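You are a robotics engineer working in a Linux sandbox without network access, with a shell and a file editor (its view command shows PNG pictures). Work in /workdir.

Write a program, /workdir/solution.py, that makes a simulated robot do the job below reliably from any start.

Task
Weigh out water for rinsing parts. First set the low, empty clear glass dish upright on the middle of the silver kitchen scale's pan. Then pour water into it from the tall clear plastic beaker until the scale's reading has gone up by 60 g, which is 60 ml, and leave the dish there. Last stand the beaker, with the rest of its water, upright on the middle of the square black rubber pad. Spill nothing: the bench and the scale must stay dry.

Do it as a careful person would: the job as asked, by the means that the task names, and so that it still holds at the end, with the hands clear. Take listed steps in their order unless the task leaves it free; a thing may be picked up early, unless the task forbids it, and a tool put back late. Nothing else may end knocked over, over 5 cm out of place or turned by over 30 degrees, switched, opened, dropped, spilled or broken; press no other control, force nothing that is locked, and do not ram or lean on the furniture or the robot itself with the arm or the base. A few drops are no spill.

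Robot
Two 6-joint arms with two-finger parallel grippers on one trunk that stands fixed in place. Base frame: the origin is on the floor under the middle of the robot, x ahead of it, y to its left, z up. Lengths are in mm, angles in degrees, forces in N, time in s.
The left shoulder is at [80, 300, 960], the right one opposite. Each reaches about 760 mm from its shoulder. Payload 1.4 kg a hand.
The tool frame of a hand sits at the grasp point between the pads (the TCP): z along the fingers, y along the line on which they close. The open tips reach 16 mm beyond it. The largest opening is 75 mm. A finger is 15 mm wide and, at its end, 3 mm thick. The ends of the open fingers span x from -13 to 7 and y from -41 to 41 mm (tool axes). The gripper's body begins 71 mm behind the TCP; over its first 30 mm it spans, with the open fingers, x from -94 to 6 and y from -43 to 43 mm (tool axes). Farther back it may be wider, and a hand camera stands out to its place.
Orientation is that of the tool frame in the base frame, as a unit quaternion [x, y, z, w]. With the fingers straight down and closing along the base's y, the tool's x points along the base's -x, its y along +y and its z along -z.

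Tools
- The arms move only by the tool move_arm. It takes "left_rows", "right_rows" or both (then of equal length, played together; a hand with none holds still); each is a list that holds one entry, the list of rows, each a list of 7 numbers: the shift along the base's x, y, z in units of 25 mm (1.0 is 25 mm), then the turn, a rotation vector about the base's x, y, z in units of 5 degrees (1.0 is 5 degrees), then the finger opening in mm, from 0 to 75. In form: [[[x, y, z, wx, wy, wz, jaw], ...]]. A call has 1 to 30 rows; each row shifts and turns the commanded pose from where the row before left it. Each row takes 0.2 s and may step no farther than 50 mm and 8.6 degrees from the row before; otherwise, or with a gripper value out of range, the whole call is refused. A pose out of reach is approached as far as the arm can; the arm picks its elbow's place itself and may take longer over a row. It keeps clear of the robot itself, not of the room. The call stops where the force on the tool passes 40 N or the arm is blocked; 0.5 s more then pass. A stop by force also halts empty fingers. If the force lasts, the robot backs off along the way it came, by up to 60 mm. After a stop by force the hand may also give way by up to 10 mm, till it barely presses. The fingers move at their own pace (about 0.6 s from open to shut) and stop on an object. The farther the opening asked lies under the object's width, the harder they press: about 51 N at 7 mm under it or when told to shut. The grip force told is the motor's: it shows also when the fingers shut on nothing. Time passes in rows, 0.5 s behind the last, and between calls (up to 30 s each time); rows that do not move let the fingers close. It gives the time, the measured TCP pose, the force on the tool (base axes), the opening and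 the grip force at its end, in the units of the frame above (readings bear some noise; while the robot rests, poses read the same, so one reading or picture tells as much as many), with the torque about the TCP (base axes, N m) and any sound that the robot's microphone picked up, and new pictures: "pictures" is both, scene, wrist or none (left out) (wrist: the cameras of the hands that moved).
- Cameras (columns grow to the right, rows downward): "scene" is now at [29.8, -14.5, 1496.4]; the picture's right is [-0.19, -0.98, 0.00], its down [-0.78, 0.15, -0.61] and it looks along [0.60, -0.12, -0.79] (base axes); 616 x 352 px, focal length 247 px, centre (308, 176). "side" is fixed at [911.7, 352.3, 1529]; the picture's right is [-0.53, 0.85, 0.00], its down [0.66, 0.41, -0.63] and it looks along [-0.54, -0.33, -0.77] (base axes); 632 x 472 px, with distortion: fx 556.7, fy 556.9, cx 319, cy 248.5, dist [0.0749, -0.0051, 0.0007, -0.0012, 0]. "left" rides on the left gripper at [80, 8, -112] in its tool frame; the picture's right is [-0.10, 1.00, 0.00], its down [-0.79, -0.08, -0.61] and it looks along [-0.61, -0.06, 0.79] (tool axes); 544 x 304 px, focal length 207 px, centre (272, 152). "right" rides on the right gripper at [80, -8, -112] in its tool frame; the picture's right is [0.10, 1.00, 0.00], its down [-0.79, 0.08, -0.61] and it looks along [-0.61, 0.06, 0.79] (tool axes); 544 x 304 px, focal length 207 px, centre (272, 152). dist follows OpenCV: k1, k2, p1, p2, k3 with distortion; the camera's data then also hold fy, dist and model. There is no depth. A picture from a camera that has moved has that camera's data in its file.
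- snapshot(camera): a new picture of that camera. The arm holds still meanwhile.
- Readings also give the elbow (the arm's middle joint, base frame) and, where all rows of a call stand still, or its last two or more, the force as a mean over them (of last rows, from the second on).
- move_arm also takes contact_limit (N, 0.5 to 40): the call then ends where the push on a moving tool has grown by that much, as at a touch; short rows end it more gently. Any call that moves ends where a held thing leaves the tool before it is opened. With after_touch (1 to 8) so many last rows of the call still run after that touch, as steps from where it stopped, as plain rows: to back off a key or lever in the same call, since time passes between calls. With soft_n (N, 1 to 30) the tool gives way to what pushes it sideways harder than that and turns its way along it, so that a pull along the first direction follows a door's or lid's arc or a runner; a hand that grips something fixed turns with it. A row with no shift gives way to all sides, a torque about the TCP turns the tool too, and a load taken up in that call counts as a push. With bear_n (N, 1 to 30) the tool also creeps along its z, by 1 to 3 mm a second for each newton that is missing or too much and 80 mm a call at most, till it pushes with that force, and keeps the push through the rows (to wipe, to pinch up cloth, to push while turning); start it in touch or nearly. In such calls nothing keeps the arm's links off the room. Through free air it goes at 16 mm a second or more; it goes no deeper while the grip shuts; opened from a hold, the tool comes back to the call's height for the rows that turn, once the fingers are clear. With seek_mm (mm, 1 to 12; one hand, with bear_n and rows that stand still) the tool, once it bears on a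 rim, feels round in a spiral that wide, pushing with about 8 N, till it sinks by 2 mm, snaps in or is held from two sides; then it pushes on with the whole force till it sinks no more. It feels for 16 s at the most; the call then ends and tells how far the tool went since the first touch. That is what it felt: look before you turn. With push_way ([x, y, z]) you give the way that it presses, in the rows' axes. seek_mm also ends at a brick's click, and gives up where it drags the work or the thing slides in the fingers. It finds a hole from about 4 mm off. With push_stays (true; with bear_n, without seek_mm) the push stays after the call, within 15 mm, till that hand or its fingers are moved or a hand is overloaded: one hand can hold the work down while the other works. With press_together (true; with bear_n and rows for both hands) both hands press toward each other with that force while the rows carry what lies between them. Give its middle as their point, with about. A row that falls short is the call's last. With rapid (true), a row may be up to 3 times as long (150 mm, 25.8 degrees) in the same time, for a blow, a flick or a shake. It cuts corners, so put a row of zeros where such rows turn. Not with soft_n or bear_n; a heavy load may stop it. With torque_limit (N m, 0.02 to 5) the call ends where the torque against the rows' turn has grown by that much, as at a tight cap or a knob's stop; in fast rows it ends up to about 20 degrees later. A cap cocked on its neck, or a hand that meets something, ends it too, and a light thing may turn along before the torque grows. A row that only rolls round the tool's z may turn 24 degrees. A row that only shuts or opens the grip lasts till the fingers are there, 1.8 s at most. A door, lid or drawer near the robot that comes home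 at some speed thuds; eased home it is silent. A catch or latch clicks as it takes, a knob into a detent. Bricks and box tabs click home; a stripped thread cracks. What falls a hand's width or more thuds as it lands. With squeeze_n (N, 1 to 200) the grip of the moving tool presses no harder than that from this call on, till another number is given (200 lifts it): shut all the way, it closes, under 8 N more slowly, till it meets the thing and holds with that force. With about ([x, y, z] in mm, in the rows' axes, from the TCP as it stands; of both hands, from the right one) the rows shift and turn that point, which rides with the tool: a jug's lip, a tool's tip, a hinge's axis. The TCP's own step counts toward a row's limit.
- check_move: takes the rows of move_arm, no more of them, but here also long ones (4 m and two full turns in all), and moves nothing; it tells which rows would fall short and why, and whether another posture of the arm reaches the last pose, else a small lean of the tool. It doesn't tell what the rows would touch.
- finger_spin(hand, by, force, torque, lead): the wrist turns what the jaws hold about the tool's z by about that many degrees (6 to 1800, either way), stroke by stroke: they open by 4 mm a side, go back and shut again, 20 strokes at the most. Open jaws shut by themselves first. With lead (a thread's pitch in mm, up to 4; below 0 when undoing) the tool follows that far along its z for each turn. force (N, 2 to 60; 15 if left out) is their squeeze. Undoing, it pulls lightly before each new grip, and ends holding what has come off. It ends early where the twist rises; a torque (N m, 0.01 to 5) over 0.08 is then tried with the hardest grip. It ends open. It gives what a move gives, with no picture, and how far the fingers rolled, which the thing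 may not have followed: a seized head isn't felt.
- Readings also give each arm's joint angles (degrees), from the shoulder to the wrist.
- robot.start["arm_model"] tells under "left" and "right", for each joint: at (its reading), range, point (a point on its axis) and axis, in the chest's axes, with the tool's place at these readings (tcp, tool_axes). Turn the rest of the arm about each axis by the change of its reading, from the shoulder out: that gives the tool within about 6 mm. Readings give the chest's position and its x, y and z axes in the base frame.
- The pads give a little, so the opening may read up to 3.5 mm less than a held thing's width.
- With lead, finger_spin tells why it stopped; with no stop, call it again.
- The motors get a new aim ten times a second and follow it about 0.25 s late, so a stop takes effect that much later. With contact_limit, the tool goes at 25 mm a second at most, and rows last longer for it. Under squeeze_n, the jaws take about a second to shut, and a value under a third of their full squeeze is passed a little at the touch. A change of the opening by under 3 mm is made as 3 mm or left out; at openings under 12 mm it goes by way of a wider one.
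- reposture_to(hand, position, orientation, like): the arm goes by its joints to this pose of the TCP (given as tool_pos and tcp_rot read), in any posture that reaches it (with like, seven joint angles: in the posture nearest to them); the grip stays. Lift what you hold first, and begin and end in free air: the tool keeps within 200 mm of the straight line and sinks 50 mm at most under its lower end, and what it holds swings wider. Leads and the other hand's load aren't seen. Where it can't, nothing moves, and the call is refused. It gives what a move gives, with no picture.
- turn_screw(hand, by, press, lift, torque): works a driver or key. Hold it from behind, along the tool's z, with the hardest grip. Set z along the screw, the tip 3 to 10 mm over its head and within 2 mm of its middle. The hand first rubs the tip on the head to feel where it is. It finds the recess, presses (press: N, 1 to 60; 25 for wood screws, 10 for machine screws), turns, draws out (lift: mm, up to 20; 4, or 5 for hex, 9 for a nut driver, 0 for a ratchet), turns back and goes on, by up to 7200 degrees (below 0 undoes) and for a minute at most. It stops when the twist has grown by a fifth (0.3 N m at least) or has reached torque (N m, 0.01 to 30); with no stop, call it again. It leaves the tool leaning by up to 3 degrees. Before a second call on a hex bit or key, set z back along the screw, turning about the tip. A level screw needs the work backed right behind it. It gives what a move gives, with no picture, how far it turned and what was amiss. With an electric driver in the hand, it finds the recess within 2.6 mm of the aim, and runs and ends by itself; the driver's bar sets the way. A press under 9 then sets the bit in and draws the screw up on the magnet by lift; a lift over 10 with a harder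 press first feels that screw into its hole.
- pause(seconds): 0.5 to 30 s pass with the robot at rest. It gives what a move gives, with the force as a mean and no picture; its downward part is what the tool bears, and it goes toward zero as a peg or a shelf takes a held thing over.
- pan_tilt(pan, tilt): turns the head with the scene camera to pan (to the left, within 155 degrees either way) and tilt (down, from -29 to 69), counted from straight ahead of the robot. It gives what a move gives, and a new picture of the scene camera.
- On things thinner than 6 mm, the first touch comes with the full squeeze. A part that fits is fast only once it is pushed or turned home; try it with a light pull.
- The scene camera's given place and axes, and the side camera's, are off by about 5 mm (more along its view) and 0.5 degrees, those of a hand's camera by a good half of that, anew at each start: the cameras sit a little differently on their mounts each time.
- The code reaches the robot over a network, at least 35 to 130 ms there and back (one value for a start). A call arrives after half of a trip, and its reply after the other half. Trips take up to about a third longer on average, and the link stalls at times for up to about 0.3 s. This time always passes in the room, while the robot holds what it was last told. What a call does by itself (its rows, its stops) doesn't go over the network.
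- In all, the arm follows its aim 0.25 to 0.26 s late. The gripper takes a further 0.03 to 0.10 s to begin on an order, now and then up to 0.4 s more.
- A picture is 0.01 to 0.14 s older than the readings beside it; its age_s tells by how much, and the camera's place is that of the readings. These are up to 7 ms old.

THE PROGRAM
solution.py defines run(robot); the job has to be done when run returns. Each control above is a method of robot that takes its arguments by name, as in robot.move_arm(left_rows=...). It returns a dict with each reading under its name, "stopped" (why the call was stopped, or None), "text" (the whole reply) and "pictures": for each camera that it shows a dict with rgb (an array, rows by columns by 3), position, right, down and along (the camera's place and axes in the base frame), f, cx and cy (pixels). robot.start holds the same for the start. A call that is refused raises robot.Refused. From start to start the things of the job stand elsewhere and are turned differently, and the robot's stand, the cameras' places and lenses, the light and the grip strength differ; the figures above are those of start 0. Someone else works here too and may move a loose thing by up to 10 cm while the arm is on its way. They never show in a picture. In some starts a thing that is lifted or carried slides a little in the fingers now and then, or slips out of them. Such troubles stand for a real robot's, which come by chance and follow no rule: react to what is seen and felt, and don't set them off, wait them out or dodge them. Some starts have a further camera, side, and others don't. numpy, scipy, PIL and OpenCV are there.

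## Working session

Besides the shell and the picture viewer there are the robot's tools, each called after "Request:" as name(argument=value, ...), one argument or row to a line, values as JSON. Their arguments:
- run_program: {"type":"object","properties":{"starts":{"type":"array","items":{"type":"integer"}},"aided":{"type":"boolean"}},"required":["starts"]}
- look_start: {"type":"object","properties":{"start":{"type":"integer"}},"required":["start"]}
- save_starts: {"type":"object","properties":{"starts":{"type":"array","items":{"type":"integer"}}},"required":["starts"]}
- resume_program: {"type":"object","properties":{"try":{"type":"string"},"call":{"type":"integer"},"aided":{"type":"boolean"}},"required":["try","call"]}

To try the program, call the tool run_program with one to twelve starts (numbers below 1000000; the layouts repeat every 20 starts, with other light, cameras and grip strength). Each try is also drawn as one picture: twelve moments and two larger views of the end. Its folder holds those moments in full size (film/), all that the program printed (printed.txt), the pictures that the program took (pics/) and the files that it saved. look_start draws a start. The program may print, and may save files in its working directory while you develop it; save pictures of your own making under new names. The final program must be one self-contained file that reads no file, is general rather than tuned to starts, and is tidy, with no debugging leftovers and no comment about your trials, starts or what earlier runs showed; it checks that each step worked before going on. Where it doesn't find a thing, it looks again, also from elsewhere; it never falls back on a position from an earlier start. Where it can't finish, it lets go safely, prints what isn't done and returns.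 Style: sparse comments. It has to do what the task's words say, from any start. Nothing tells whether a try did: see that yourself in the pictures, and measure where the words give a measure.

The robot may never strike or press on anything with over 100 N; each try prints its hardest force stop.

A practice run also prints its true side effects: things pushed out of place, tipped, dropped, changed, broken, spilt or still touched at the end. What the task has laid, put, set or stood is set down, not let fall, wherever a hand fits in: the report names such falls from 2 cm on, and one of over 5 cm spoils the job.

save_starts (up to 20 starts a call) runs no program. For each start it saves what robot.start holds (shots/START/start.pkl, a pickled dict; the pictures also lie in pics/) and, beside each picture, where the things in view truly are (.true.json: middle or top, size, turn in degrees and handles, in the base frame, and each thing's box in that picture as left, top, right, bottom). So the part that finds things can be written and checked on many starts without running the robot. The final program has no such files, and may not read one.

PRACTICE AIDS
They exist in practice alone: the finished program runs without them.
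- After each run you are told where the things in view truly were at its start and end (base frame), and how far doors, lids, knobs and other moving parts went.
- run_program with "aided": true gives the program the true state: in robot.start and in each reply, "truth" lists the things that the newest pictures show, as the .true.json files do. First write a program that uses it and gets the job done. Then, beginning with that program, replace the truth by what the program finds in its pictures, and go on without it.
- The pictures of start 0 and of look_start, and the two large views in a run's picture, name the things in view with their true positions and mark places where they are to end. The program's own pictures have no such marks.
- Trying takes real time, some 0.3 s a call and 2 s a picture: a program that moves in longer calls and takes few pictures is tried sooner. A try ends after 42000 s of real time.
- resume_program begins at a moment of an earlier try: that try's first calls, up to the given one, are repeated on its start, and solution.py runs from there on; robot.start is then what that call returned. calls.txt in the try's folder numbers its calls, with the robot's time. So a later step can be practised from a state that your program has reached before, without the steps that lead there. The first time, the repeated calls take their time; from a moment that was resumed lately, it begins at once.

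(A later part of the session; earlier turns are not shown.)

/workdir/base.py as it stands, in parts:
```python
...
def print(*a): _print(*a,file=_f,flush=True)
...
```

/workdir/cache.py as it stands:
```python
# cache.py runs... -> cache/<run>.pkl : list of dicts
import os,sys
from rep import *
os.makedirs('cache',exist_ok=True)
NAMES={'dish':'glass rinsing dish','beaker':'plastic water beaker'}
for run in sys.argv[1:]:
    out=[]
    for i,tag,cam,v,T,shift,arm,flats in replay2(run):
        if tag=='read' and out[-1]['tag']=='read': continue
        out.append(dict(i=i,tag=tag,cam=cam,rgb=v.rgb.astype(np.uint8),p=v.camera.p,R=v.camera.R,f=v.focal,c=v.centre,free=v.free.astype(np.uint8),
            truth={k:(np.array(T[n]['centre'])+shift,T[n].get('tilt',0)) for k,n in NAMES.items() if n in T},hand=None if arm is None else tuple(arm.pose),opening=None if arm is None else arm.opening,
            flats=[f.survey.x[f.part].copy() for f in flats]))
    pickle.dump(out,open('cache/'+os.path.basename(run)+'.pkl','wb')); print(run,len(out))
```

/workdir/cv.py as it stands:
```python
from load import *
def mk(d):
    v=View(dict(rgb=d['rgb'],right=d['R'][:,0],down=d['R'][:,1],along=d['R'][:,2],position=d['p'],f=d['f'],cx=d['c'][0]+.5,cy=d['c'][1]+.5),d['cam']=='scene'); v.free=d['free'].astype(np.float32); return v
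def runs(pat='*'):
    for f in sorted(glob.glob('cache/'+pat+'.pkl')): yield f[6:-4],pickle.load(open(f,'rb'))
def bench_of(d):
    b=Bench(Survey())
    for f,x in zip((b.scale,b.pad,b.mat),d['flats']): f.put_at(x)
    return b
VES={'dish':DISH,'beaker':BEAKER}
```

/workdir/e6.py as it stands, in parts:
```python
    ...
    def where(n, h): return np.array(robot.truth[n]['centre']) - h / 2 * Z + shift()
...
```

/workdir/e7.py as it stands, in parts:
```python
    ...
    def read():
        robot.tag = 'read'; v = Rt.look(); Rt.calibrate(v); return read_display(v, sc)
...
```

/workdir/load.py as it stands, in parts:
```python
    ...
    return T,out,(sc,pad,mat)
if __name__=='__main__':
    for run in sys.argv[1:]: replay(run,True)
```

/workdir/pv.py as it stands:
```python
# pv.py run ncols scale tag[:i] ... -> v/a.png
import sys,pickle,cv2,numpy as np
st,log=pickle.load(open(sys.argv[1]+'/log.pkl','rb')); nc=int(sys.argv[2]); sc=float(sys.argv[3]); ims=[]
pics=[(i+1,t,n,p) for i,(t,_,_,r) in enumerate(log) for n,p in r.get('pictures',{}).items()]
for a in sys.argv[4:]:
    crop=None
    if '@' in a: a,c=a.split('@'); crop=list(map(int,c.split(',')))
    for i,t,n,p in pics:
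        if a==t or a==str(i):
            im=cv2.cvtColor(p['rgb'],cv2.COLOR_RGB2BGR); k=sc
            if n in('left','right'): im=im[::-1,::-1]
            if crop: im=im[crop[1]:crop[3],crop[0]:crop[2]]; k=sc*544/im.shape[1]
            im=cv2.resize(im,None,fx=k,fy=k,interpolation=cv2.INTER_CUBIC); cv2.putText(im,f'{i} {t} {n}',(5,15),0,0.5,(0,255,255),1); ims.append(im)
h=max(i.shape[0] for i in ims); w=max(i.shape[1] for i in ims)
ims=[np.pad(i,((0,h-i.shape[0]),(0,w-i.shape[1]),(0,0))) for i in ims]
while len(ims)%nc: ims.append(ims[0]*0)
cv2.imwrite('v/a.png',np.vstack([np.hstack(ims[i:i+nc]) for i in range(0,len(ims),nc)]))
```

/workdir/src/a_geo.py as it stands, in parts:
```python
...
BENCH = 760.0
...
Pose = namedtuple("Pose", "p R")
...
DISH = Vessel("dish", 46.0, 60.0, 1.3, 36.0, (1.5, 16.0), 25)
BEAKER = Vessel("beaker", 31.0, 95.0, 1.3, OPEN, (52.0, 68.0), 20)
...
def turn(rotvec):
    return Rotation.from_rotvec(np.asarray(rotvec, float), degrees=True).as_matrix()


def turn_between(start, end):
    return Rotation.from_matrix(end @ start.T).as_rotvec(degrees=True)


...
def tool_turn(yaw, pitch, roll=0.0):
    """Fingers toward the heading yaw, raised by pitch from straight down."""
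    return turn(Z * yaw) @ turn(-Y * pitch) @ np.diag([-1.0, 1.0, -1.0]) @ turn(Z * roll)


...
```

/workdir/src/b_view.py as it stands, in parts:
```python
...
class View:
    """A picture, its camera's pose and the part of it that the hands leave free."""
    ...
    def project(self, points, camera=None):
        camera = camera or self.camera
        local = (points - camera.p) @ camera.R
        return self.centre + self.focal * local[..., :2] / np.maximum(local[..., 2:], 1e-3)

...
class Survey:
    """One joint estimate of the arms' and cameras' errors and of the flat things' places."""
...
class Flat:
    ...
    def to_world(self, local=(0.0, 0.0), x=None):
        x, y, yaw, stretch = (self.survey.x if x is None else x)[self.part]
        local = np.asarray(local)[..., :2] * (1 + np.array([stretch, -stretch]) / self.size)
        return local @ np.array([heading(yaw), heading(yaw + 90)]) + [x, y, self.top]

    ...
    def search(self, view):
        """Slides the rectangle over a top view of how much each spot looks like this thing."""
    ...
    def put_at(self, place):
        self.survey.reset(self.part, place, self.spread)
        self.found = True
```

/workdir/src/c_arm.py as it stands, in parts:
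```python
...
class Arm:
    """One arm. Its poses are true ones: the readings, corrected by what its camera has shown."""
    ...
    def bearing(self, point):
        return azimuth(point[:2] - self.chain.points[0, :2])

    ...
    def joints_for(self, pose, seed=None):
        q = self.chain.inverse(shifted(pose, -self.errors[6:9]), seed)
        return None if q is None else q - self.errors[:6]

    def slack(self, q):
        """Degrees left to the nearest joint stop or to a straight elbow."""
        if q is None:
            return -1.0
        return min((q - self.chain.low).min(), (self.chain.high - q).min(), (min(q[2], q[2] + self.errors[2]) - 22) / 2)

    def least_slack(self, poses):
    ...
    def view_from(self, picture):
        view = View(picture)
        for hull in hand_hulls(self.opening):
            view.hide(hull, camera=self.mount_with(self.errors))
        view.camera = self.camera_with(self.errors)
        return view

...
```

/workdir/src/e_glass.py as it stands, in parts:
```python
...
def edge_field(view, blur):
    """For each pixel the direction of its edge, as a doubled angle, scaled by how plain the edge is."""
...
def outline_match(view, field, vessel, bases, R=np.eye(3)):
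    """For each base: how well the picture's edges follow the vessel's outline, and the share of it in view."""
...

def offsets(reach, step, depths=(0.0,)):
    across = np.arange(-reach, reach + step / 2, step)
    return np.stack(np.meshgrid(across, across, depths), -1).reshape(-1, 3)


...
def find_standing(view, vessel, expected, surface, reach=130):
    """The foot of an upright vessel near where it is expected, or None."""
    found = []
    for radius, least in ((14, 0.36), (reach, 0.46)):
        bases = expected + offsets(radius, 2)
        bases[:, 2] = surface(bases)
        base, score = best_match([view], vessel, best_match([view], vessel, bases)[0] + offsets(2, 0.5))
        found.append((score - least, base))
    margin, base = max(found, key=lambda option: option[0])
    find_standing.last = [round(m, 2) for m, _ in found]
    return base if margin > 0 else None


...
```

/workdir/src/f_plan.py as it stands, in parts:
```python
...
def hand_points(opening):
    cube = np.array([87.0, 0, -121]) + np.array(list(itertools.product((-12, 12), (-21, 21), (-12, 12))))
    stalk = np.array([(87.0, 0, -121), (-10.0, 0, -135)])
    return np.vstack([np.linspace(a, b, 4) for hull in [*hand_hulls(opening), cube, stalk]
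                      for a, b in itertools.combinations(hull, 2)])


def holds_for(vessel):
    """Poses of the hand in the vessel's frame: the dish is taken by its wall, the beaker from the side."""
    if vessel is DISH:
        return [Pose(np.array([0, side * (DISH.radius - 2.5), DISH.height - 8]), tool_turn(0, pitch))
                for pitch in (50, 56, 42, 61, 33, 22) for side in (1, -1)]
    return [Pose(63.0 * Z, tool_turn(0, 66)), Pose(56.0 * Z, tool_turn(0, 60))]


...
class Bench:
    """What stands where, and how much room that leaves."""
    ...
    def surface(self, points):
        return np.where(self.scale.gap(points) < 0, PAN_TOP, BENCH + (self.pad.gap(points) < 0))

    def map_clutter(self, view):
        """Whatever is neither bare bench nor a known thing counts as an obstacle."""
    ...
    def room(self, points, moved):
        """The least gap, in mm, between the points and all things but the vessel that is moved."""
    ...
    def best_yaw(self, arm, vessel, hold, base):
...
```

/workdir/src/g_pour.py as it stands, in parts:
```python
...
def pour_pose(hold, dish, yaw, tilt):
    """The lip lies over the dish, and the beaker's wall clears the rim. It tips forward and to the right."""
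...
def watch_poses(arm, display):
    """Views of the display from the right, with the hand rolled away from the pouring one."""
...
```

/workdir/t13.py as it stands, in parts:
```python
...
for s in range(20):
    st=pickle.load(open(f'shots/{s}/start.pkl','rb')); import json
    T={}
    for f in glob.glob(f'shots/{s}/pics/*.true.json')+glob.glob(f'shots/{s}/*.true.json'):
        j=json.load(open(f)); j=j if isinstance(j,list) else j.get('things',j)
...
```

Request:
run_program(
  starts=[2,7,5],
  aided=true,
)

```text
start 2: the program ran to its end; ended at 483 s after 345 calls; force stops 0; side effects: none; picture: runs/013_start2/film.png
truly, at the start (base frame, mm): glass rinsing dish middle [676.0, -130.0, 790.0], turned 90.0 degrees; kitchen scale pan top [638.0, 80.0, 778.0], turned -90.0 degrees; plastic water beaker middle [543.0, -278.0, 808.0], turned -135.0 degrees; black rubber pad middle [499.0, -116.0, 760.0], turned -171.0 degrees; steel parts dish middle [590.0, 320.0, 781.0], turned 180.0 degrees; salmon soldering mat middle [525.0, -448.0, 761.0], turned 180.0 degrees; kitchen scale tare button middle [534.0, 25.0, 779.0], slid to -0.0 (shut 0.0, open 2.0); square processor chip middle [480.0, -525.0, 763.0], turned -172.0 degrees; masking tape middle [570.0, 550.0, 772.0], turned 180.0 degrees
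truly, at the end (base frame, mm): glass rinsing dish middle [641.0, 81.0, 808.0], turned 106.0 degrees; kitchen scale pan top [638.0, 80.0, 778.0], turned -90.0 degrees; plastic water beaker middle [499.0, -116.0, 809.0], turned -150.0 degrees; black rubber pad middle [499.0, -116.0, 760.0], turned -171.0 degrees; salmon soldering mat middle [525.0, -448.0, 761.0], turned 180.0 degrees; blue repaired board middle [550.0, -510.0, 764.0], turned -168.0 degrees; steel parts dish middle [590.0, 319.0, 781.0], turned 179.0 degrees; masking tape middle [570.0, 550.0, 772.0], turned 180.0 degrees; red precision screwdriver middle [697.0, -475.0, 819.0], turned 180.0 degrees; blue precision screwdriver middle [697.0, -503.0, 819.0], turned 180.0 degrees; yellow oil bottle cap middle [584.0, -668.0, 828.0], turned 180.0 degrees; yellow precision screwdriver middle [697.0, -531.0, 819.0], turned 180.0 degrees; yellow oil bottle middle [584.0, -668.0, 786.0], turned 180.0 degrees; black driver stand middle [695.0, -500.0, 781.0], turned 180.0 degrees; white flux paste tub middle [624.0, -652.0, 769.0], turned 152.0 degrees; amber flux bottle cap middle [599.0, -718.0, 820.0], turned 180.0 degrees
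truly, parts that move: kitchen scale tare button slides from 0 (shut) to 2 (open) mm: -0 at the start, -0 to -0 on the way, -0 at the end; top bench drawer slides from 0 (shut) to 340 (open) mm: 0 at the start, 0 to 0 on the way, 0 at the end; shallow bench drawer slides from 0 (shut) to 340 (open) mm: 0 at the start, 0 to 0 on the way, 0 at the end; soldering heat knob turns from 0 (shut) to 90 (open) degrees: 0 at the start, 0 to 0 on the way, 0 at the end; curing start key slides from 0 (shut) to 2 (open) mm: -0 at the start, -0 to -0 on the way, -0 at the end; middle bench drawer slides from 0 (shut) to 340 (open) mm: 0 at the start, 0 to 0 on the way, 0 at the end; desk fan speed dial turns from 0 (shut) to 120 (open) degrees: 0 at the start, 0 to 0 on the way, 0 at the end; desk fan vanes turns from 0 (shut) to 180 (open) degrees: -0 at the start, -0 to -0 on the way, -0 at the end

start 7: the program ran to its end; ended at 204 s after 161 calls; force stops 0; side effects: none; picture: runs/013_start7/film.png
truly, at the start (base frame, mm): glass rinsing dish middle [678.0, 3.0, 790.0], turned 96.0 degrees; kitchen scale pan top [638.0, 180.0, 778.0], turned -90.0 degrees; plastic water beaker middle [547.0, -123.0, 808.0], turned -118.0 degrees; black rubber pad middle [510.0, 0.0, 760.0], turned 180.0 degrees; kitchen scale tare button middle [534.0, 125.0, 779.0], slid to -0.0 (shut 0.0, open 2.0)
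truly, at the end (base frame, mm): glass rinsing dish middle [637.0, 181.0, 808.0], turned 80.0 degrees; kitchen scale pan top [638.0, 180.0, 778.0], turned -90.0 degrees; plastic water beaker middle [511.0, -2.0, 809.0], turned -110.0 degrees; black rubber pad middle [510.0, 0.0, 760.0], turned 180.0 degrees; square processor chip middle [480.0, -425.0, 763.0], turned -172.0 degrees; salmon soldering mat middle [525.0, -348.0, 761.0], turned 180.0 degrees; blue repaired board middle [550.0, -410.0, 764.0], turned -168.0 degrees; steel parts dish middle [590.0, 420.0, 781.0], turned 180.0 degrees; yellow oil bottle cap middle [584.0, -568.0, 828.0], turned 180.0 degrees; cut shield lid middle [590.0, -400.0, 763.0], turned -103.0 degrees; yellow oil bottle middle [584.0, -568.0, 786.0], turned 180.0 degrees; small shield plate middle [549.0, -574.0, 760.0], turned 180.0 degrees; long white connector middle [593.0, -537.0, 761.0], turned 180.0 degrees; amber flux bottle cap middle [599.0, -618.0, 820.0], turned 180.0 degrees; left mouse button middle [451.0, -671.0, 781.0], slid to -0.0 (shut 0.0, open 1.0); blue precision screwdriver middle [697.0, -403.0, 819.0], turned 180.0 degrees
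truly, parts that move: kitchen scale tare button slides from 0 (shut) to 2 (open) mm: -0 at the start, -0 to -0 on the way, -0 at the end; left mouse button slides from 0 (shut) to 1 (open) mm: -0 at the start, -0 to -0 on the way, -0 at the end; top bench drawer slides from 0 (shut) to 340 (open) mm: 0 at the start, 0 to 0 on the way, 0 at the end; soldering heat knob turns from 0 (shut) to 90 (open) degrees: 0 at the start, 0 to 0 on the way, 0 at the end; desk fan speed dial turns from 0 (shut) to 120 (open) degrees: 0 at the start, 0 to 0 on the way, 0 at the end; shallow bench drawer slides from 0 (shut) to 340 (open) mm: 0 at the start, 0 to 0 on the way, 0 at the end; desk fan vanes turns from 0 (shut) to 180 (open) degrees: -0 at the start, -0 to -0 on the way, -0 at the end; middle bench drawer slides from 0 (shut) to 340 (open) mm: 0 at the start, 0 to 0 on the way, 0 at the end

start 5: the program ran to its end; ended at 318 s after 241 calls; force stops 0; side effects: none; picture: runs/013_start5/film.png
truly, at the start (base frame, mm): glass rinsing dish middle [677.0, -53.0, 790.0], turned -97.0 degrees; kitchen scale pan top [638.0, 130.0, 778.0], turned -90.0 degrees; plastic water beaker middle [575.0, -199.0, 808.0], turned -85.0 degrees; black rubber pad middle [498.0, -52.0, 760.0], turned -179.0 degrees; kitchen scale tare button middle [534.0, 75.0, 779.0], slid to -0.0 (shut 0.0, open 2.0); salmon soldering mat middle [525.0, -398.0, 761.0], turned 180.0 degrees; square processor chip middle [480.0, -475.0, 763.0], turned -172.0 degrees
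truly, at the end (base frame, mm): glass rinsing dish middle [642.0, 133.0, 808.0], turned -84.0 degrees; kitchen scale pan top [638.0, 130.0, 778.0], turned -90.0 degrees; plastic water beaker middle [500.0, -54.0, 809.0], turned -90.0 degrees; black rubber pad middle [498.0, -52.0, 760.0], turned -179.0 degrees; salmon soldering mat middle [525.0, -398.0, 761.0], turned 180.0 degrees; blue repaired board middle [550.0, -460.0, 764.0], turned -168.0 degrees; steel parts dish middle [590.0, 370.0, 781.0], turned 180.0 degrees; yellow oil bottle cap middle [584.0, -618.0, 828.0], turned 180.0 degrees; masking tape middle [570.0, 600.0, 772.0], turned 180.0 degrees; red precision screwdriver middle [697.0, -425.0, 819.0], turned 180.0 degrees; blue precision screwdriver middle [697.0, -453.0, 819.0], turned 180.0 degrees; yellow oil bottle middle [584.0, -618.0, 786.0], turned 180.0 degrees; yellow precision screwdriver middle [697.0, -481.0, 819.0], turned 180.0 degrees; amber flux bottle cap middle [599.0, -668.0, 820.0], turned 180.0 degrees; white flux paste tub middle [624.0, -602.0, 769.0], turned 152.0 degrees; black driver stand middle [695.0, -450.0, 781.0], turned 180.0 degrees
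truly, parts that move: kitchen scale tare button slides from 0 (shut) to 2 (open) mm: -0 at the start, -0 to -0 on the way, -0 at the end; top bench drawer slides from 0 (shut) to 340 (open) mm: 0 at the start, 0 to 0 on the way, 0 at the end; shallow bench drawer slides from 0 (shut) to 340 (open) mm: 0 at the start, 0 to 0 on the way, 0 at the end; soldering heat knob turns from 0 (shut) to 90 (open) degrees: 0 at the start, 0 to 0 on the way, 0 at the end; left mouse button slides from 0 (shut) to 1 (open) mm: -0 at the start, -0 to -0 on the way, -0 at the end; desk fan speed dial turns from 0 (shut) to 120 (open) degrees: 0 at the start, 0 to 0 on the way, 0 at the end; desk fan vanes turns from 0 (shut) to 180 (open) degrees: -0 at the start, -0 to -0 on the way, -0 at the end; middle bench drawer slides from 0 (shut) to 340 (open) mm: 0 at the start, 0 to 0 on the way, 0 at the end
```

```bash
cd /workdir; for s in 2; do echo "=== $s"; grep -v -e '^  look' -e '    reads' runs/013_start$s/dbg.txt | cut -c1-170; done
```

```text
=== 2
beaker 12 guess 0.41 [ 544. -276.  760.] err [ 2.5 -0.6 -0.5] tilt 0
beaker 14 sure [np.float64(0.22), np.float64(0.12)] [ 543.5 -274.5  760. ] err [ 1.2  1.2 -0.5] tilt 0
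dish 14 guess 0.43 [ 676. -124.  760.] err [0.7 3.7 0. ] tilt 0
dish 16 sure [np.float64(0.4), np.float64(0.3)] [ 675.5 -126.5  760. ] err [-0.2  1.4  0. ] tilt 0
take dish right 14.0 [ 0.  43.5 52. ] 56 16
dish 18 spot [np.float64(0.37), np.float64(0.27)] [ 676.  -124.5  760. ] err [-0.6  3.   0. ] tilt 0
dish 21 spot [np.float64(0.23), np.float64(0.13)] [ 674.  -124.5  760. ] err [-2.8  3.1  0. ] tilt 0
dish 24 spot [np.float64(0.32), np.float64(0.22)] [ 675.  -124.5  760. ] err [-1.9  3.1  0. ] tilt 0
dish 30 spot [np.float64(0.2), np.float64(0.1)] [ 683.5 -125.   760. ] err [6.7 2.8 0. ] tilt 0
take dish right 13.8 [ 0.  43.5 52. ] 56 16
dish 33 spot [np.float64(0.38), np.float64(0.28)] [ 677.  -126.5  760. ] err [0.  1.3 0. ] tilt 0
dish 36 spot [np.float64(0.25), np.float64(0.15)] [ 674.5 -125.5  760. ] err [-2.4  2.5  0. ] tilt 0
dish 40 spot [np.float64(0.31), np.float64(0.21)] [ 674.5 -125.   760. ] err [-2.5  3.   0. ] tilt 0
dish 46 spot [np.float64(0.09), np.float64(-0.01)] [ 683. -122.  760.] err [6.  6.1 0. ] tilt 0
take dish right 13.8 [ 0.  43.5 52. ] 56 16
dish 49 spot [np.float64(0.4), np.float64(0.3)] [ 677.  -127.5  760. ] err [-0.   0.6  0. ] tilt 0
dish 52 spot [np.float64(0.24), np.float64(0.14)] [ 682.5 -123.   760. ] err [5.4 5.1 0. ] tilt 0
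dish 56 spot [np.float64(0.27), np.float64(0.17)] [ 678. -123.  760.] err [0.9 5.1 0. ] tilt 0
dish 61 spot [np.float64(0.19), np.float64(0.09)] [ 683.5 -122.   760. ] err [6.4 6.2 0. ] tilt 0
dish 63 held 0.55 [-1.  41.  50.5] w 6.2 off [1.  0.5 0.3] [ 679.1 -120.   761.9] err [4.1 7.3 0.9] tilt 1
dish 65 held 0.63 [-1. 43. 52.] w 6.2 off [ 1.   1.4 -1. ] [ 679.7 -121.4  793.5] err [4.7 5.8 0.5] tilt 2
dish 68 held 0.6 [-0.  43.5 52. ] w 6.2 off [-2.3 -1.2 -2.3] [655.6 -22.  793.7] err [3.8 4.4 0.7] tilt 2
dish 70 held 0.56 [ 5.5 42.  54.5] w 6.2 off [-1.5  2.6  2.2] [632.5  82.5 795.2] err [-3.2  2.7 -0.8] tilt 2
flat (34, np.int64(52))
dish 73 held 0.54 [ 5.5 42.  52.5] w 6.2 off [ 1.2 -0.4 -0.1] [639.8  81.4 791.7] err [-1.  -0.7  0.7] tilt 2
flat (74, np.int64(74))
dish 81 spot [np.float64(0.3), np.float64(0.2)] [642.3  83.1 778. ] err [ 0.7 -1.1  0. ] tilt 0
OFF BY dish [ 3.7 -0.1  0. ]
take beaker right 14.0 [ 0.  0. 63.] 66 3
beaker 84 spot [np.float64(0.23), np.float64(0.13)] [ 546.5 -273.5  760. ] err [ 2.6  1.6 -0.5] tilt 0
beaker 87 spot [np.float64(0.2), np.float64(0.1)] [ 545.5 -273.5  760. ] err [ 2.   1.9 -0.5] tilt 0
beaker 91 spot [np.float64(0.2), np.float64(0.1)] [ 544. -274.  760.] err [ 0.6  1.4 -0.5] tilt 0
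beaker 94 spot [np.float64(0.19), np.float64(0.09)] [ 543.5 -274.5  760. ] err [ 0.1  0.8 -0.5] tilt 0
beaker 96 held 0.58 [ 0.5 -0.5 63. ] w 62.4 off [ 0.4 -0.6  0.1] [ 542.9 -274.   760.3] err [-0.4  1.3 -0.2] tilt 0
beaker 98 held 0.51 [-0.5  0.5 63.5] w 62.4 off [ 0.2 -0.2 -0.2] [ 543.5 -274.4  795.3] err [2.1 0.9 0.8] tilt 0
beaker 100 held 0.56 [ 0.   0.  62.5] w 62.4 off [0.5 1.1 1.2] [ 581.3 -165.1  798.3] err [-0.2  3.2 -0.2] tilt 0
beaker 102 held 0.47 [ 0. -1. 64.] w 62.4 off [ 0.4 -1.1  3.4] [620.1 -60.1 797.9] err [-0.3  4.1 -0.6] tilt 0
beaker 108 held 0.49 [ 0.5  0.  63.5] w 62.4 off [0.2 1.5 1.4] [620.2 -59.6 773.9] err [-1.2  3.6  1.4] tilt 0
take beaker left 13.6 [ 0.  0. 63.] 66 -15
beaker 116 spot [np.float64(0.14), np.float64(0.04)] [622.  -61.5 760. ] err [ 1.7 -0.4 -0.5] tilt 0
beaker 119 spot [np.float64(0.08), np.float64(-0.02)] [622.  -60.5 760. ] err [ 1.6  0.4 -0.5] tilt 0
beaker 123 spot [np.float64(0.19), np.float64(0.09)] [621.5 -59.5 760. ] err [ 1.5  1.  -0.5] tilt 0
beaker 125 spot [np.float64(0.15), np.float64(0.05)] [620.5 -60.5 760. ] err [ 0.5  0.2 -0.5] tilt 0
beaker 127 held 0.44 [ 1.   0.5 62.5] w 61.3 off [ 0.8  0.3 -0. ] [620.9 -59.9 759.9] err [ 1.  -0.2 -0.6] tilt 0
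beaker 130 held 0.41 [ 2.  -1.  93.5] w 62.2 off [-0.6 -3.2  1.3] [619.1 -61.9 805.3] err [-3.8 -1.1  1.8] tilt 1
beaker 132 held 0.45 [-3.5  0.5 92. ] w 62.2 off [-2.3 -2.1 -2.1] [622.7 -65.4 834.4] err [ 1.8 -2.7  2.9] tilt 1
beaker 134 held 0.34 [-3.5  0.5 92. ] w 62.2 off [-0.4 -1.5  1.7] [528.   12.5 835.7] err [ 2.9 -1.6  1.2] tilt 1
beaker 136 held 0.44 [-5.5 -1.  91. ] w 62.2 off [-0.4 -2.8  1.3] [532.4 151.  837.3] err [ 2.3 -1.2  0.8] tilt 1
beaker 139 held 0.34 [-5.5 -1.  91. ] w 62.2 off [-0.1  1.2 -0.2] [667.5 177.9 834.9] err [ 1.5 -1.4  0.4] tilt 1
dish 139 spot [np.float64(-0.04), np.float64(-0.11)] None 
TROUBLE 139 the dish is not where it was
aside [667.6 176.5 835.1 -45.4] [620.5 -60.5 760. ]
beaker 141 held 0.35 [-5.5 -1.  91. ] w 62.2 off [1.2 1.5 0.3] [668.7 178.2 796.4] err [ 0.7 -2.1 -0.1] tilt 1
beaker 144 held 0.39 [-4.5 -3.  92.5] w 62.2 off [ 1.  -0.5  2.5] [531.6 154.7 797. ] err [ 1.5 -1.4  0.5] tilt 1
beaker 147 held 0.45 [-18.5   2.5 127. ] w 62.2 off [ 0.7  0.5 -0. ] [540.    1.6 761.5] err [ 12.8 -11.4 -34. ] tilt 1
beaker 149 held 0.51 [ -7.    1.  145.5] w 62.2 off [ 3.6 -0.2 -0.2] [524.3  20.5 777.2] err [  3.2  -1.6 -49.3] tilt 2
beaker 151 held 0.46 [-13.   -1.5 147. ] w 62.0 off [ 0.5  0.1 -3.2] [536.8  12.7 791.1] err [  7.6  -6.4 -50.4] tilt 1
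beaker 154 held 0.44 [-13.  -3. 147.] w 62.0 off [-1.4 -1.9 -2.4] [619.3 -60.9 793.5] err [  9.1  -5.1 -50. ] tilt 1
beaker 158 held 0.57 [ -8.5  -0.5 153. ] w 62.0 off [-0.7 -1.1 -0.6] [614.6 -61.5 765.3] err [  5.3  -4.7 -50.2] tilt 0
beaker 172 guess 0.48 [604. -56. 760.] err [ 0.3 -0.6 -0.5] tilt 0
beaker 174 sure [np.float64(0.28), np.float64(0.18)] [605.  -54.5 760. ] err [ 0.8 -0.2 -0.5] tilt 0
dish 174 guess 0.38 [640.  84. 778.] err [-0.2 -0.7  0. ] tilt 0
dish 177 sure [np.float64(0.3), np.float64(0.2)] [641.5  83.  778. ] err [ 1.2 -1.6  0. ] tilt 0
take beaker left 13.8 [ 0.  0. 63.] 66 -25
beaker 179 spot [np.float64(0.12), np.float64(0.02)] [606.  -54.5 760. ] err [ 1.7  0.1 -0.5] tilt 0
beaker 182 spot [np.float64(0.09), np.float64(-0.01)] [605. -53. 760.] err [ 0.6  1.8 -0.5] tilt 0
beaker 186 spot [np.float64(0.07), np.float64(-0.03)] [605.5 -54.5 760. ] err [ 1.4  0.4 -0.5] tilt 0
beaker 192 spot [np.float64(0.12), np.float64(0.02)] [605. -54. 760.] err [ 0.9  1.3 -0.5] tilt 0
beaker 194 held 0.42 [-1.  -1.5 62. ] w 62.2 off [-2.  -1.4 -1.1] [605.3 -54.7 759.6] err [ 1.2 -0.3 -0.9] tilt 0
beaker 196 held 0.65 [-4.  -0.5 62.5] w 62.2 off [-1.2 -2.  -0.3] [608.4 -57.5 834.1] err [ 4.3 -2.  -0.4] tilt 0
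beaker 198 held 0.56 [-5.   1.  62.5] w 62.2 off [-0.8 -0.8  1.5] [528.6  10.4 836.4] err [ 5.4 -2.2 -0.1] tilt 0
beaker 201 held 0.53 [-2.  -0.  59.5] w 62.2 off [-1.4  0.8 -1.6] [525.6 155.6 836.5] err [ 0.5 -1.1  1. ] tilt 0
beaker 204 held 0.54 [-4.5 -1.  60.5] w 62.2 off [-0.2 -0.9 -1. ] [669.5 174.7 833.1] err [ 2.3 -3.9 -0.4] tilt 1
dish 204 spot [np.float64(-0.05), np.float64(-0.14)] None 
TROUBLE 204 the dish is not where it was
aside [669.9 175.5 834.1 -45.5] [605. -54. 760.]
beaker 206 held 0.43 [-19.   -1.5  57. ] w 62.2 off [ 0.3 -2.2 -0.7] [680.7 163.3 798.6] err [ 12.5 -13.1   3.1] tilt 1
beaker 209 held 0.55 [-3.  -1.  59.5] w 62.2 off [-0.3  0.4 -1.2] [513.9 157.7 792.3] err [ 0.8 -0.7  0.8] tilt 0
beaker 212 held 0.52 [-1.5  1.5 62. ] w 61.3 off [-0.4  0.8  0.3] [526.6  12.4 793.8] err [ 2.4 -2.   0.3] tilt 2
beaker 214 held 0.61 [-1.  -2.5 62. ] w 61.3 off [0.5 2.2 1.6] [607.  -48.  797.5] err [ 2.8 -0.4 -0. ] tilt 2
beaker 218 held 0.53 [ 0. -1. 61.] w 61.3 off [ 1.  -0.1  0.2] [604.4 -55.1 773.2] err [ 2.2  0.6 -0.3] tilt 2
beaker 232 guess 0.49 [608. -60. 760.] err [ 2.4 -1.5 -0.5] tilt 0
beaker 234 sure [np.float64(0.32), np.float64(0.22)] [606.5 -58.  760. ] err [ 0.9  0.2 -0.5] tilt 0
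dish 234 guess 0.39 [644.  80. 778.] err [ 3.4 -2.8  0. ] tilt 0
dish 237 sure [np.float64(0.33), np.float64(0.23)] [642.   81.5 778. ] err [ 1.5 -1.3  0. ] tilt 0
take beaker left 13.8 [ 0.  0. 63.] 66 -25
beaker 239 spot [np.float64(0.13), np.float64(0.03)] [607.5 -58.5 760. ] err [ 1.9 -0.2 -0.5] tilt 0
beaker 242 spot [np.float64(0.09), np.float64(-0.01)] [607.5 -57.  760. ] err [ 1.8  1.4 -0.5] tilt 0
beaker 244 spot [np.float64(0.14), np.float64(0.04)] [607.  -57.5 760. ] err [ 1.3  0.8 -0.5] tilt 0
beaker 246 spot [np.float64(0.14), np.float64(0.04)] [607.  -57.5 760. ] err [ 1.3  0.7 -0.5] tilt 0
beaker 248 held 0.51 [-1.  -1.5 64. ] w 61.7 off [-1.  -1.7  1.1] [607.6 -58.4 760.1] err [ 1.9 -0.1 -0.4] tilt 0
beaker 250 held 0.54 [ 1.   0.5 66.5] w 61.7 off [ 1.2 -1.  -0.6] [607.1 -58.7 792.8] err [ 0.3 -1.4  0.3] tilt 0
beaker 252 held 0.55 [-4. -0. 65.] w 61.6 off [-0.5 -0.2 -2.9] [533.8   9.1 794.5] err [ 4.  -1.6  0. ] tilt 1
beaker 254 held 0.52 [ 2.5 -0.  65. ] w 61.6 off [-1.5 -0.8 -1.6] [522.3 152.6 794.4] err [-2.5  0.8 -1.1] tilt 0
beaker 257 held 0.48 [-4.  -1.5 65. ] w 61.6 off [ 1.  -1.   0.1] [674.7 170.5 796. ] err [ 2.8 -2.2 -1.5] tilt 1
dish 257 spot [np.float64(0.12), np.float64(0.03)] [642.   76.5 778. ] err [ 1.2 -6.2  0. ] tilt 0
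beaker 265 held 0.54 [ 4.5 -2.  67. ] w 61.6 off [-3.2 -0.  -9.6] [655.3 168.  810.7] err [-2.3  3.8  0.2] tilt 29
pulse 28.8 59.0 kept 120.2 aim 40 gain 0 sum 0 err [-1.5  0.6 -1.5] [ 0.   0.1 -0.5]
beaker 277 held 0.45 [ 3.5 -1.  65. ] w 61.6 off [ 0.5 -2.5  7.3] [661.3 144.4 836.8] err [-2.1  1.3  1.3] tilt 52
pulse 52.0 70.7 kept 61.3 aim 40 gain 27 sum 27 err [-0.3 -0.4 -0.9] [-0.2 -0.3 -0.1]
beaker 289 held 0.46 [ 3.5 -2.  65.5] w 61.6 off [-2.1  0.   0.9] [659.5 150.1 830.5] err [-1.1  3.1  2. ] tilt 62
pulse 61.9 77.5 kept 32.8 aim 28 gain 30 sum 57 err [-1.1 -0.  -2.7] [0.1 0.  0.1]
beaker 301 held 0.52 [ 3.  -0.  65.5] w 61.5 off [-3.1 -0.6 -1.3] [656.9 147.5 826.7] err [-2.7  1.6  0.2] tilt 67
pulse 67.3 75.1 kept 42.5 aim 3 gain 4 sum 61 err [-1.   0.7 -8. ] [0.2 0.9 0.1]
POURED 61
beaker 321 held 0.47 [ 2.  -2.  65.5] w 61.5 off [-2.9 -0.4 -4.3] [667.2 175.4 791.7] err [-1.4  1.5 -2.8] tilt 1
beaker 324 held 0.56 [ 1.5  0.5 63.5] w 61.5 off [2.6 0.4 1.1] [532.5 149.3 799.2] err [-3.1  0.4 -1.3] tilt 1
beaker 327 held 0.56 [-4.  -0.  63.5] w 61.5 off [-1.   1.6 -1.5] [534.   10.6 794.5] err [ 4.4 -1.3 -0. ] tilt 0
beaker 329 held 0.53 [-0.  -0.5 64. ] w 61.5 off [-0.1  1.2 -0.1] [ 495.6 -109.9  795.3] err [ 1.1 -1.8 -0.2] tilt 1
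flat (27, np.int64(29))
beaker 335 held 0.61 [ 3.5  1.5 65.5] w 61.5 off [-1.   1.2 -2.7] [ 493.1 -112.1  768.8] err [-1.5  2.  -0.7] tilt 1
flat (54, np.int64(58))
beaker 342 spot [np.float64(0.26), np.float64(0.16)] [ 501.3 -116.4  761. ] err [ 2.8 -1.3 -0.5] tilt 0
OFF BY beaker [ 3.1 -1.9  0. ]
UNDONE []
```

```bash
cd /workdir; sed -i 's/find_standing.last = \[round(m, 2)/find_standing.last = [round(float(m), 2)/' src/e_glass.py; for s in 7 5; do echo "=== $s"; grep -e TROUBLE -e take -e POURED -e pulse -e None -e OFF -e aside -e UNDONE -e '!' runs/013_start$s/dbg.txt | sed 's/np.float64//g' | cut -c1-130; done; python3 cache.py runs/013_start*; python3 pv.py runs/013_start2 4 0.7 130 134 136 139 147 149 204 206
```

```text
=== 7
take dish left 13.4 [ 0.  43.5 52. ] 56 5
OFF BY dish [1.3 0.5 0. ]
take beaker left 14.0 [ 0.  0. 63.] 66 -41
pulse 28.8 59.0 kept 120.2 aim 40 gain 0 sum 0 err [-1.1 -2.  -1.9] [ 0.3  0.1 -0.1]
pulse 52.0 70.7 kept 61.3 aim 40 gain 26 sum 26 err [-1.7  0.8 -4.8] [ 0.3  0.1 -0.1]
pulse 62.0 77.9 kept 31.1 aim 29 gain 31 sum 57 err [ 2.  -1.   3.4] [ 0.1 -0.6  0.1]
pulse 67.5 75.4 kept 41.3 aim 3 gain 4 sum 61 err [-1.9  0.1 -6.8] [ 0.2  1.  -0.2]
POURED 61
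OFF BY beaker [ 2.5 -2.   0. ]
UNDONE []
=== 5
take dish left 13.4 [ 0.  43.5 52. ] 61 1
take dish left 12.3 [  0.  -43.5  52. ] 61 -37
OFF BY dish [4.5 2.1 0. ]
take beaker left 14.0 [ 0.  0. 63.] 66 -43
TROUBLE 87 the dish has moved
aside [666.9 229.9 798.7 -40.5] [ 581.5 -195.   760. ]
take beaker left 14.0 [ 0.  0. 63.] 66 -44
pulse 28.8 59.0 kept 120.2 aim 40 gain 0 sum 0 err [-0.2 -0.9  1.4] [0.1 0.  0. ]
pulse 52.0 70.7 kept 61.3 aim 40 gain 30 sum 30 err [ 1.  -1.1 -0.8] [-0.1 -0.3 -0.1]
pulse 61.6 76.2 kept 38.0 aim 26 gain 25 sum 55 err [ 2.  -0.5  0.8] [ 0.1 -0.2  0.2]
pulse 66.7 75.1 kept 42.4 aim 5 gain 2 sum 57 err [-1.1  0.5 -4.5] [0.5 0.7 0.3]
pulse 68.0 75.9 kept 38.9 aim 3 gain 3 sum 60 err [-0.3  0.6  1.3] [-0.  -0.1  0.1]
POURED 60
OFF BY beaker [ 4.6 -2.5  0. ]
UNDONE []
runs/013_start2 101
runs/013_start5 70
runs/013_start7 42
```

View /workdir/v/a.png

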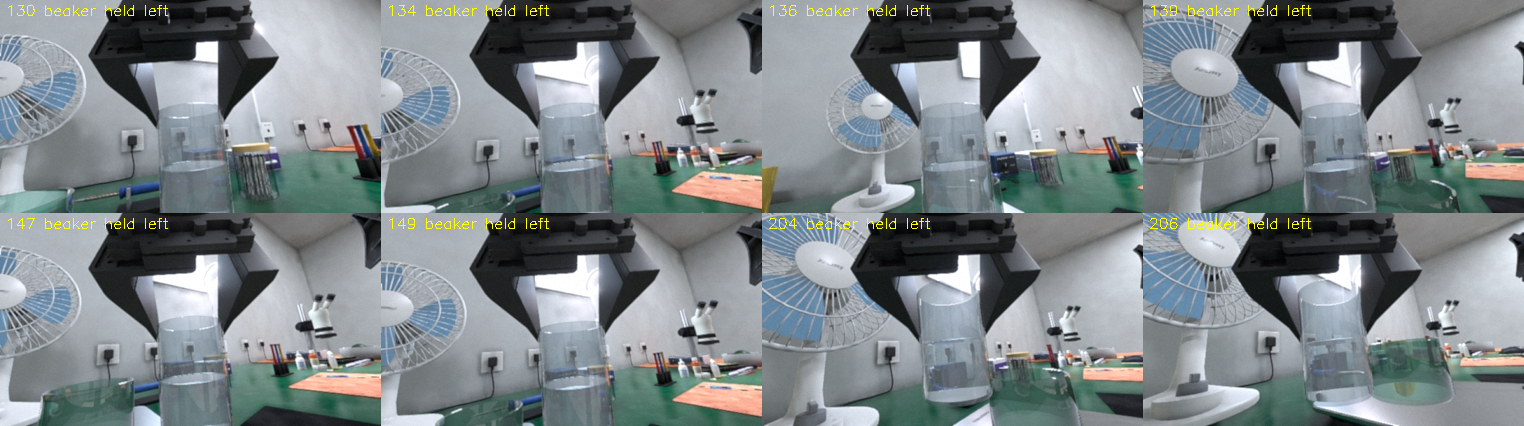

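```bash
cd /workdir; cat > t14.py <<'E'
from load import *
st=pickle.load(open('shots/2/start.pkl','rb')); S=Survey(); rb=types.SimpleNamespace(start=st); a=Arm(rb,'right',S); a.opening=4
for pan in ([638,80],[588,80],[638,180],[688,130],[588,180]):
    pan=np.r_[pan,778.]; ws=watch_poses(a,pan-[104,0,1]); s=''
    for way,sp in (([-40,-40,70],0),([-40,-40,70],-20),([0,-50,70],0),([0,-50,70],-20),([20,-60,70],-15)):
        w=ws[0]; p=Pose(w.p+way,turn(Z*sp)@w.R); q=a.joints_for(p)
        if q is None: s+=' | -'; continue
        a.q=q; v=a.view_from(st['pictures']['right']); m,seen=outline_match(v,edge_field(v,.7),DISH,pan[None]); s+=f' | {a.slack(q):.0f} seen {seen[0]:.2f} px {v.project(pan+30*Z).round()}'
    print(pan[:2],len(ws),ws[0].p-pan,s)
E
python3 t14.py
```

```text
[638.  80.] 3 [-153.8    3.    81. ]  | 11 seen 0.06 px [414. -61.] | 18 seen 0.50 px [357.   1.] | 9 seen 0.47 px [394.  -7.] | 17 seen 0.71 px [352.  37.] | 14 seen 0.84 px [354.  47.]
[588.  80.] 3 [-160.7    1.9   81. ]  | 11 seen 0.00 px [428. -81.] | 19 seen 0.42 px [363. -12.] | 9 seen 0.40 px [403. -22.] | 17 seen 0.62 px [357.  25.] | 14 seen 0.69 px [358.  36.]
[638. 180.] 3 [-168.4    0.2   81. ]  | 11 seen 0.00 px [ 446. -107.] | 18 seen 0.32 px [370. -28.] | 10 seen 0.31 px [416. -40.] | 17 seen 0.55 px [362.  12.] | 15 seen 0.61 px [364.  23.]
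[688. 130.] 3 [-155.2    2.8   81. ]  | 11 seen 0.03 px [417. -65.] | 18 seen 0.47 px [358.  -1.] | 9 seen 0.44 px [395. -10.] | 17 seen 0.68 px [353.  34.] | 14 seen 0.79 px [355.  45.]
[588. 180.] 3 [-175.2   -1.7   81. ]  | 12 seen 0.00 px [ 466. -133.] | 19 seen 0.15 px [378. -43.] | 10 seen 0.14 px [429. -58.] | 18 seen 0.49 px [368.  -1.] | 15 seen 0.54 px [370.  11.]
```

```bash
cd /workdir; python3 - <<'E'
p='src/e_glass.py'; s=open(p).read()
a=s.index('def offsets(')
s=s[:a]+'''def lattice(xs, ys, zs=(0.0,)):
    return np.stack(np.meshgrid(xs, ys, zs), -1).reshape(-1, 3)


def around(reach, step):
    return np.arange(-reach, reach + step / 2, step)


def match_scores(views, vessel, bases, R=np.eye(3), blur=0.7):
    """How plainly the views show the vessel at each base: about 0.6 where it is, under 0.4 elsewhere."""
    follows, seen = np.sum([outline_match(view, edge_field(view, blur), vessel, bases, R) for view in views], 0)
    return follows / np.maximum(seen, 0.7 * len(views) ** 0.75)


def find_standing(view, vessel, expected, surface, reach=130):
    """The foot of an upright vessel near where it is expected, or None. Farther off it has to be plainer."""
    base = expected
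    for shifts in (around(reach, 2), around(2, 0.5)):
        bases = base + lattice(shifts, shifts)
        bases[:, 2] = surface(bases)
        margins = match_scores([view], vessel, bases) - np.where(np.linalg.norm(bases - expected, axis=1) < 15, 0.36, 0.47)
        base = bases[margins.argmax()]
    find_standing.last = round(margins.max(), 2)
    return base if margins.max() > 0 else None


def find_held(view, vessel, hand, planned, last):
    """The hold as the hand's own camera shows it. The last one stands where the view is not plain."""
    R = hand.R @ planned.R.T
    slides = lattice(around(12, 2), around(4, 1), np.arange(-7, vessel.height + 6 - planned.p[2]))
    holds = planned.p + slides
    scores = match_scores([view], vessel, hand.p - holds @ R.T, R)
    scores -= slides[:, :2] ** 2 @ [0.0005, 0.002] + 0.02 * (np.abs(holds[:, 2] - last.p[2]) > 5)
    find_held.last = round(scores.max(), 2)
    find_held.other = round(scores[np.abs(holds[:,2]-holds[scores.argmax(),2])>8].max(initial=0), 2)
    return Pose(holds[scores.argmax()], planned.R) if scores.max() > 0.25 else last


'''
open(p,'w').write(s)
E
cat > g5.py <<'E'
from cv import *
pat=sys.argv[1] if len(sys.argv)>1 else '01*'; rows=[]
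for run,D in runs(pat):
    prev=''
    for d in D:
        name=d['tag'].split()[0]; first=not prev.endswith(('shut','held','tilted','read')) and prev!='dish check'; prev=d['tag']
        if not d['tag'].endswith(('shut','held','tilted')): continue
        V=VES[name]; v=mk(d); hand=Pose(*d['hand']); tr=d['truth'][name][0]
        if first:
            pitch=np.degrees(np.arccos(-hand.R[2,2])); hs=holds_for(V); side=np.sign((hand.p-tr)@hand.R[:,1])
            last=planned=min(hs,key=lambda h:np.linalg.norm(turn_between(h.R,tool_turn(0,pitch)))+100*(h.p[1]*side<0))
        R=hand.R@planned.R.T; last=find_held(v,V,hand,planned,last); err=(hand.p+R@(V.height/2*Z-last.p)-tr)@R
        rows.append((name=='dish',*err,find_held.last,find_held.last-find_held.other))
        if abs(err[2])>4 or np.abs(err[:2]).max()>7 or find_held.last<0.38 or find_held.last-find_held.other<0.04: print(run,d['i'],d['tag'],find_held.last,find_held.other,last.p,'err',err)
rows=np.array(rows); np.set_printoptions(precision=2)
for k in(1,0): r=rows[rows[:,0]==k,1:]; print('dish' if k else 'beaker',len(r),'mean',r.mean(0),'sd',r.std(0))
E
python3 g5.py
```

```text
012_start17 34 dish held 0.65 0.32 [ 2.  43.5 48. ] err [ 7.8 -1.7 -1.3]
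012_start2 24 dish shut 0.58 0.25 [ 0.  42.5 49. ] err [7.2 1.4 0.6]
012_start2 84 beaker held 0.29 0.2 [-4.  0. 89.] err [-1.9 -0.1  0.4]
012_start2 130 beaker tilted 0.36 0.26 [-2. -2. 90.] err [-3.4  1.5 -0.8]
013_start2 134 beaker held 0.32 0.25 [ 0.  2. 93.] err [-0.2 -1.4  0.2]
013_start2 139 beaker held 0.33 0.21 [-4. -1. 91.] err [0.6 0.1 0.4]
013_start2 141 beaker held 0.33 0.21 [-2. -1. 91.] err [-1.5 -1.  -0. ]
013_start2 144 beaker held 0.36 0.22 [-4. -3. 92.] err [ 1.3 -0.9  1. ]
013_start2 151 beaker held 0.36 0.21 [ 2. -1. 98.] err [-4.8 -2.1 -1.3]
013_start2 158 beaker held 0.31 0.28 [-2.  0. 59.] err [ 0.6 -1.4 43.8]
dish 30 mean [2.25 0.88 0.43 0.61 0.33] sd [2.89 1.85 1.   0.08 0.08]
beaker 107 mean [-0.28 -0.03  0.14  0.51  0.34] sd [2.97 1.26 4.36 0.08 0.11]
```

```bash
cd /workdir; cat > t15.py <<'E'
from load import *
import json
def setup(s):
    st=pickle.load(open(f'shots/{s}/start.pkl','rb')); T={}
    for f in glob.glob(f'shots/{s}/pics/*.true.json')+glob.glob(f'shots/{s}/*.true.json'):
        j=json.load(open(f)); j=j if isinstance(j,list) else j.get('things',j)
        for t in j: T[t['name']]=t
    S=Survey(); rb=types.SimpleNamespace(start=st); a=Arm(rb,'left',S); r=Arm(rb,'right',S); b=Bench(S); v=View(st['pictures']['scene'],True)
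    for f in S.flats:
        p=f.search(v)
        if p is not None: f.put_at(p)
    b.at[DISH]=np.r_[T['glass rinsing dish']['centre'][:2],BENCH]; b.at[BEAKER]=np.r_[T['plastic water beaker']['centre'][:2],BENCH]; b.map_clutter(v)
    return a,r,b
if __name__=='__main__':
  H=[(66,63,0),(64,58,0),(62,53,0),(60,49,0),(62,53,6)]
  for s in range(20):
    a,r,b=setup(s); b.at[DISH]=dish=b.pan; o=''
    for p,h,d in H:
        hold=Pose(np.array([d,0,h],float),tool_turn(0,p)); m=b.best_yaw(a,BEAKER,hold,b.at[BEAKER])[0]; mp=b.best_yaw(a,BEAKER,hold,b.pad.to_world())[0]
        sl,yaw=max((a.least_slack([pour_pose(hold,dish,y,t) for t in(0,50,85)]),y) for y in a.bearing(dish)-np.arange(10,31,5))
        pts=hand_points(62); room=[b.room(q.p+pts@q.R.T,BEAKER) for q in (pour_pose(hold,dish,yaw,t) for t in(0,30,50,60,70,80))]
        o+=f' | {m:4.1f} {mp:4.1f} {sl:2.0f} {min(room):4.1f}@{np.argmin(room)}'
    print(f'{s:2d}',o)
E
python3 t15.py
```

```text
 0  | 14.0 14.0 28  8.5@0 | 14.0 14.0 27  8.5@0 | 14.0 14.0 26  7.9@3 | 14.0 14.0 25  7.3@3 | 14.0 14.0 25  5.3@3
 1  |  8.5  8.5 13  8.5@0 |  8.5  8.5 14  8.5@0 |  8.5  8.5 15  7.9@3 |  8.5  8.5 16  7.3@3 |  8.5 12.9 15  5.3@3
 2  |  0.0 14.0 29  8.5@0 |  0.0 14.0 28  8.5@0 |  0.0 14.0 27  7.9@3 |  0.0 14.0 26  7.3@3 |  0.0 14.0 26  5.3@3
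 3  | 12.4 14.0 32  8.5@0 | 12.4 14.0 31  8.5@0 | 12.4 14.0 31  7.9@3 | 12.4 14.0 30  7.3@3 | 11.0 14.0 30  5.3@3
 4  | 13.8 13.8 38  8.5@0 | 13.8 13.8 37  8.5@0 | 13.8 13.8 36  7.9@3 | 13.8 13.8 35  7.3@3 | 13.8 14.0 35  5.3@3
 5  |  8.5 14.0 13  8.5@0 |  8.5 14.0 14  8.5@0 |  8.5 14.0 15  7.9@3 |  8.0 14.0 16  7.3@3 |  7.1 14.0 15  5.3@3
 6  |  8.5 14.0 33  9.4@4 |  8.5 14.0 33  8.8@3 |  8.5 14.0 32  7.9@3 |  8.5 14.0 31  7.3@3 |  8.5 14.0 31  5.3@3
 7  |  8.5 13.4 -1  8.5@0 |  8.5 13.5 -1  8.5@0 |  8.5 13.6 -1  7.9@3 |  8.5 13.7 -1  7.3@3 |  8.5 13.8 -1  5.3@3
 8  | 11.3 13.3 13  8.5@0 | 11.1 13.2 14  8.5@0 | 10.9 13.1 15  7.9@3 | 10.7 13.1 16  7.3@3 | 11.6 13.6 15  5.3@3
 9  |  8.5 14.0 30  9.4@4 |  8.5 14.0 30  8.8@3 |  8.5 14.0 29  7.9@3 |  8.5 14.0 28  7.3@3 |  8.5 14.0 28  5.3@3
10  |  2.0 14.0 27  8.5@0 |  0.0 14.0 26  8.5@0 |  0.0 14.0 25  7.9@3 |  0.0 14.0 24  7.3@3 |  0.0 14.0 24  5.3@3
11  | 13.2 13.5 13  8.5@0 | 13.2 13.6 14  8.5@0 | 13.2 13.7 15  7.9@3 | 13.2 13.8 16  7.3@3 | 13.3 13.8 15  5.3@3
12  | 13.1 13.6 13  8.5@0 | 13.1 13.6 14  8.5@0 | 13.1 13.6 15  7.9@3 | 13.1 13.6 16  7.3@3 | 13.1 13.6 15  5.3@3
13  |  0.0 14.0 26  8.5@0 |  0.0 14.0 25  8.5@0 |  0.0 14.0 24  7.9@3 |  0.0 14.0 23  7.3@3 |  0.0 14.0 23  5.3@3
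14  | 13.1  8.5 13  8.5@0 | 13.1  8.5 14  8.5@0 | 13.1  8.5 15  7.9@3 | 13.1  8.5 16  7.3@3 | 12.9  8.5 15  5.3@3
15  | 10.0 13.8 13  8.5@0 | 10.1 13.8 14  8.5@0 |  9.2 13.8 15  7.9@3 |  8.9 13.8 16  7.3@3 |  9.4 13.8 15  5.3@3
16  | 13.5 14.0 30  9.4@4 | 13.5 14.0 29  8.8@3 | 13.5 14.0 28  7.9@3 | 13.5 14.0 27  7.3@3 | 13.4 14.0 27  5.3@3
17  |  9.0 14.0 23  9.4@4 |  9.0 14.0 22  8.8@3 |  8.7 14.0 21  7.9@3 |  8.5 14.0 20  7.3@3 |  8.5 14.0 20  5.3@3
18  | 13.2  8.5 -1  8.5@0 | 13.2  8.5 -1  8.5@0 | 13.2  8.5 -1  7.9@3 | 13.2  8.5 -1  7.3@3 | 13.3  8.5 -1  5.3@3
19  | 13.8 13.8 13  8.5@0 | 13.8 13.8 14  8.5@0 | 13.8 13.8 15  7.9@3 | 13.8 13.8 16  7.3@3 | 13.6 13.8 15  5.3@3
```

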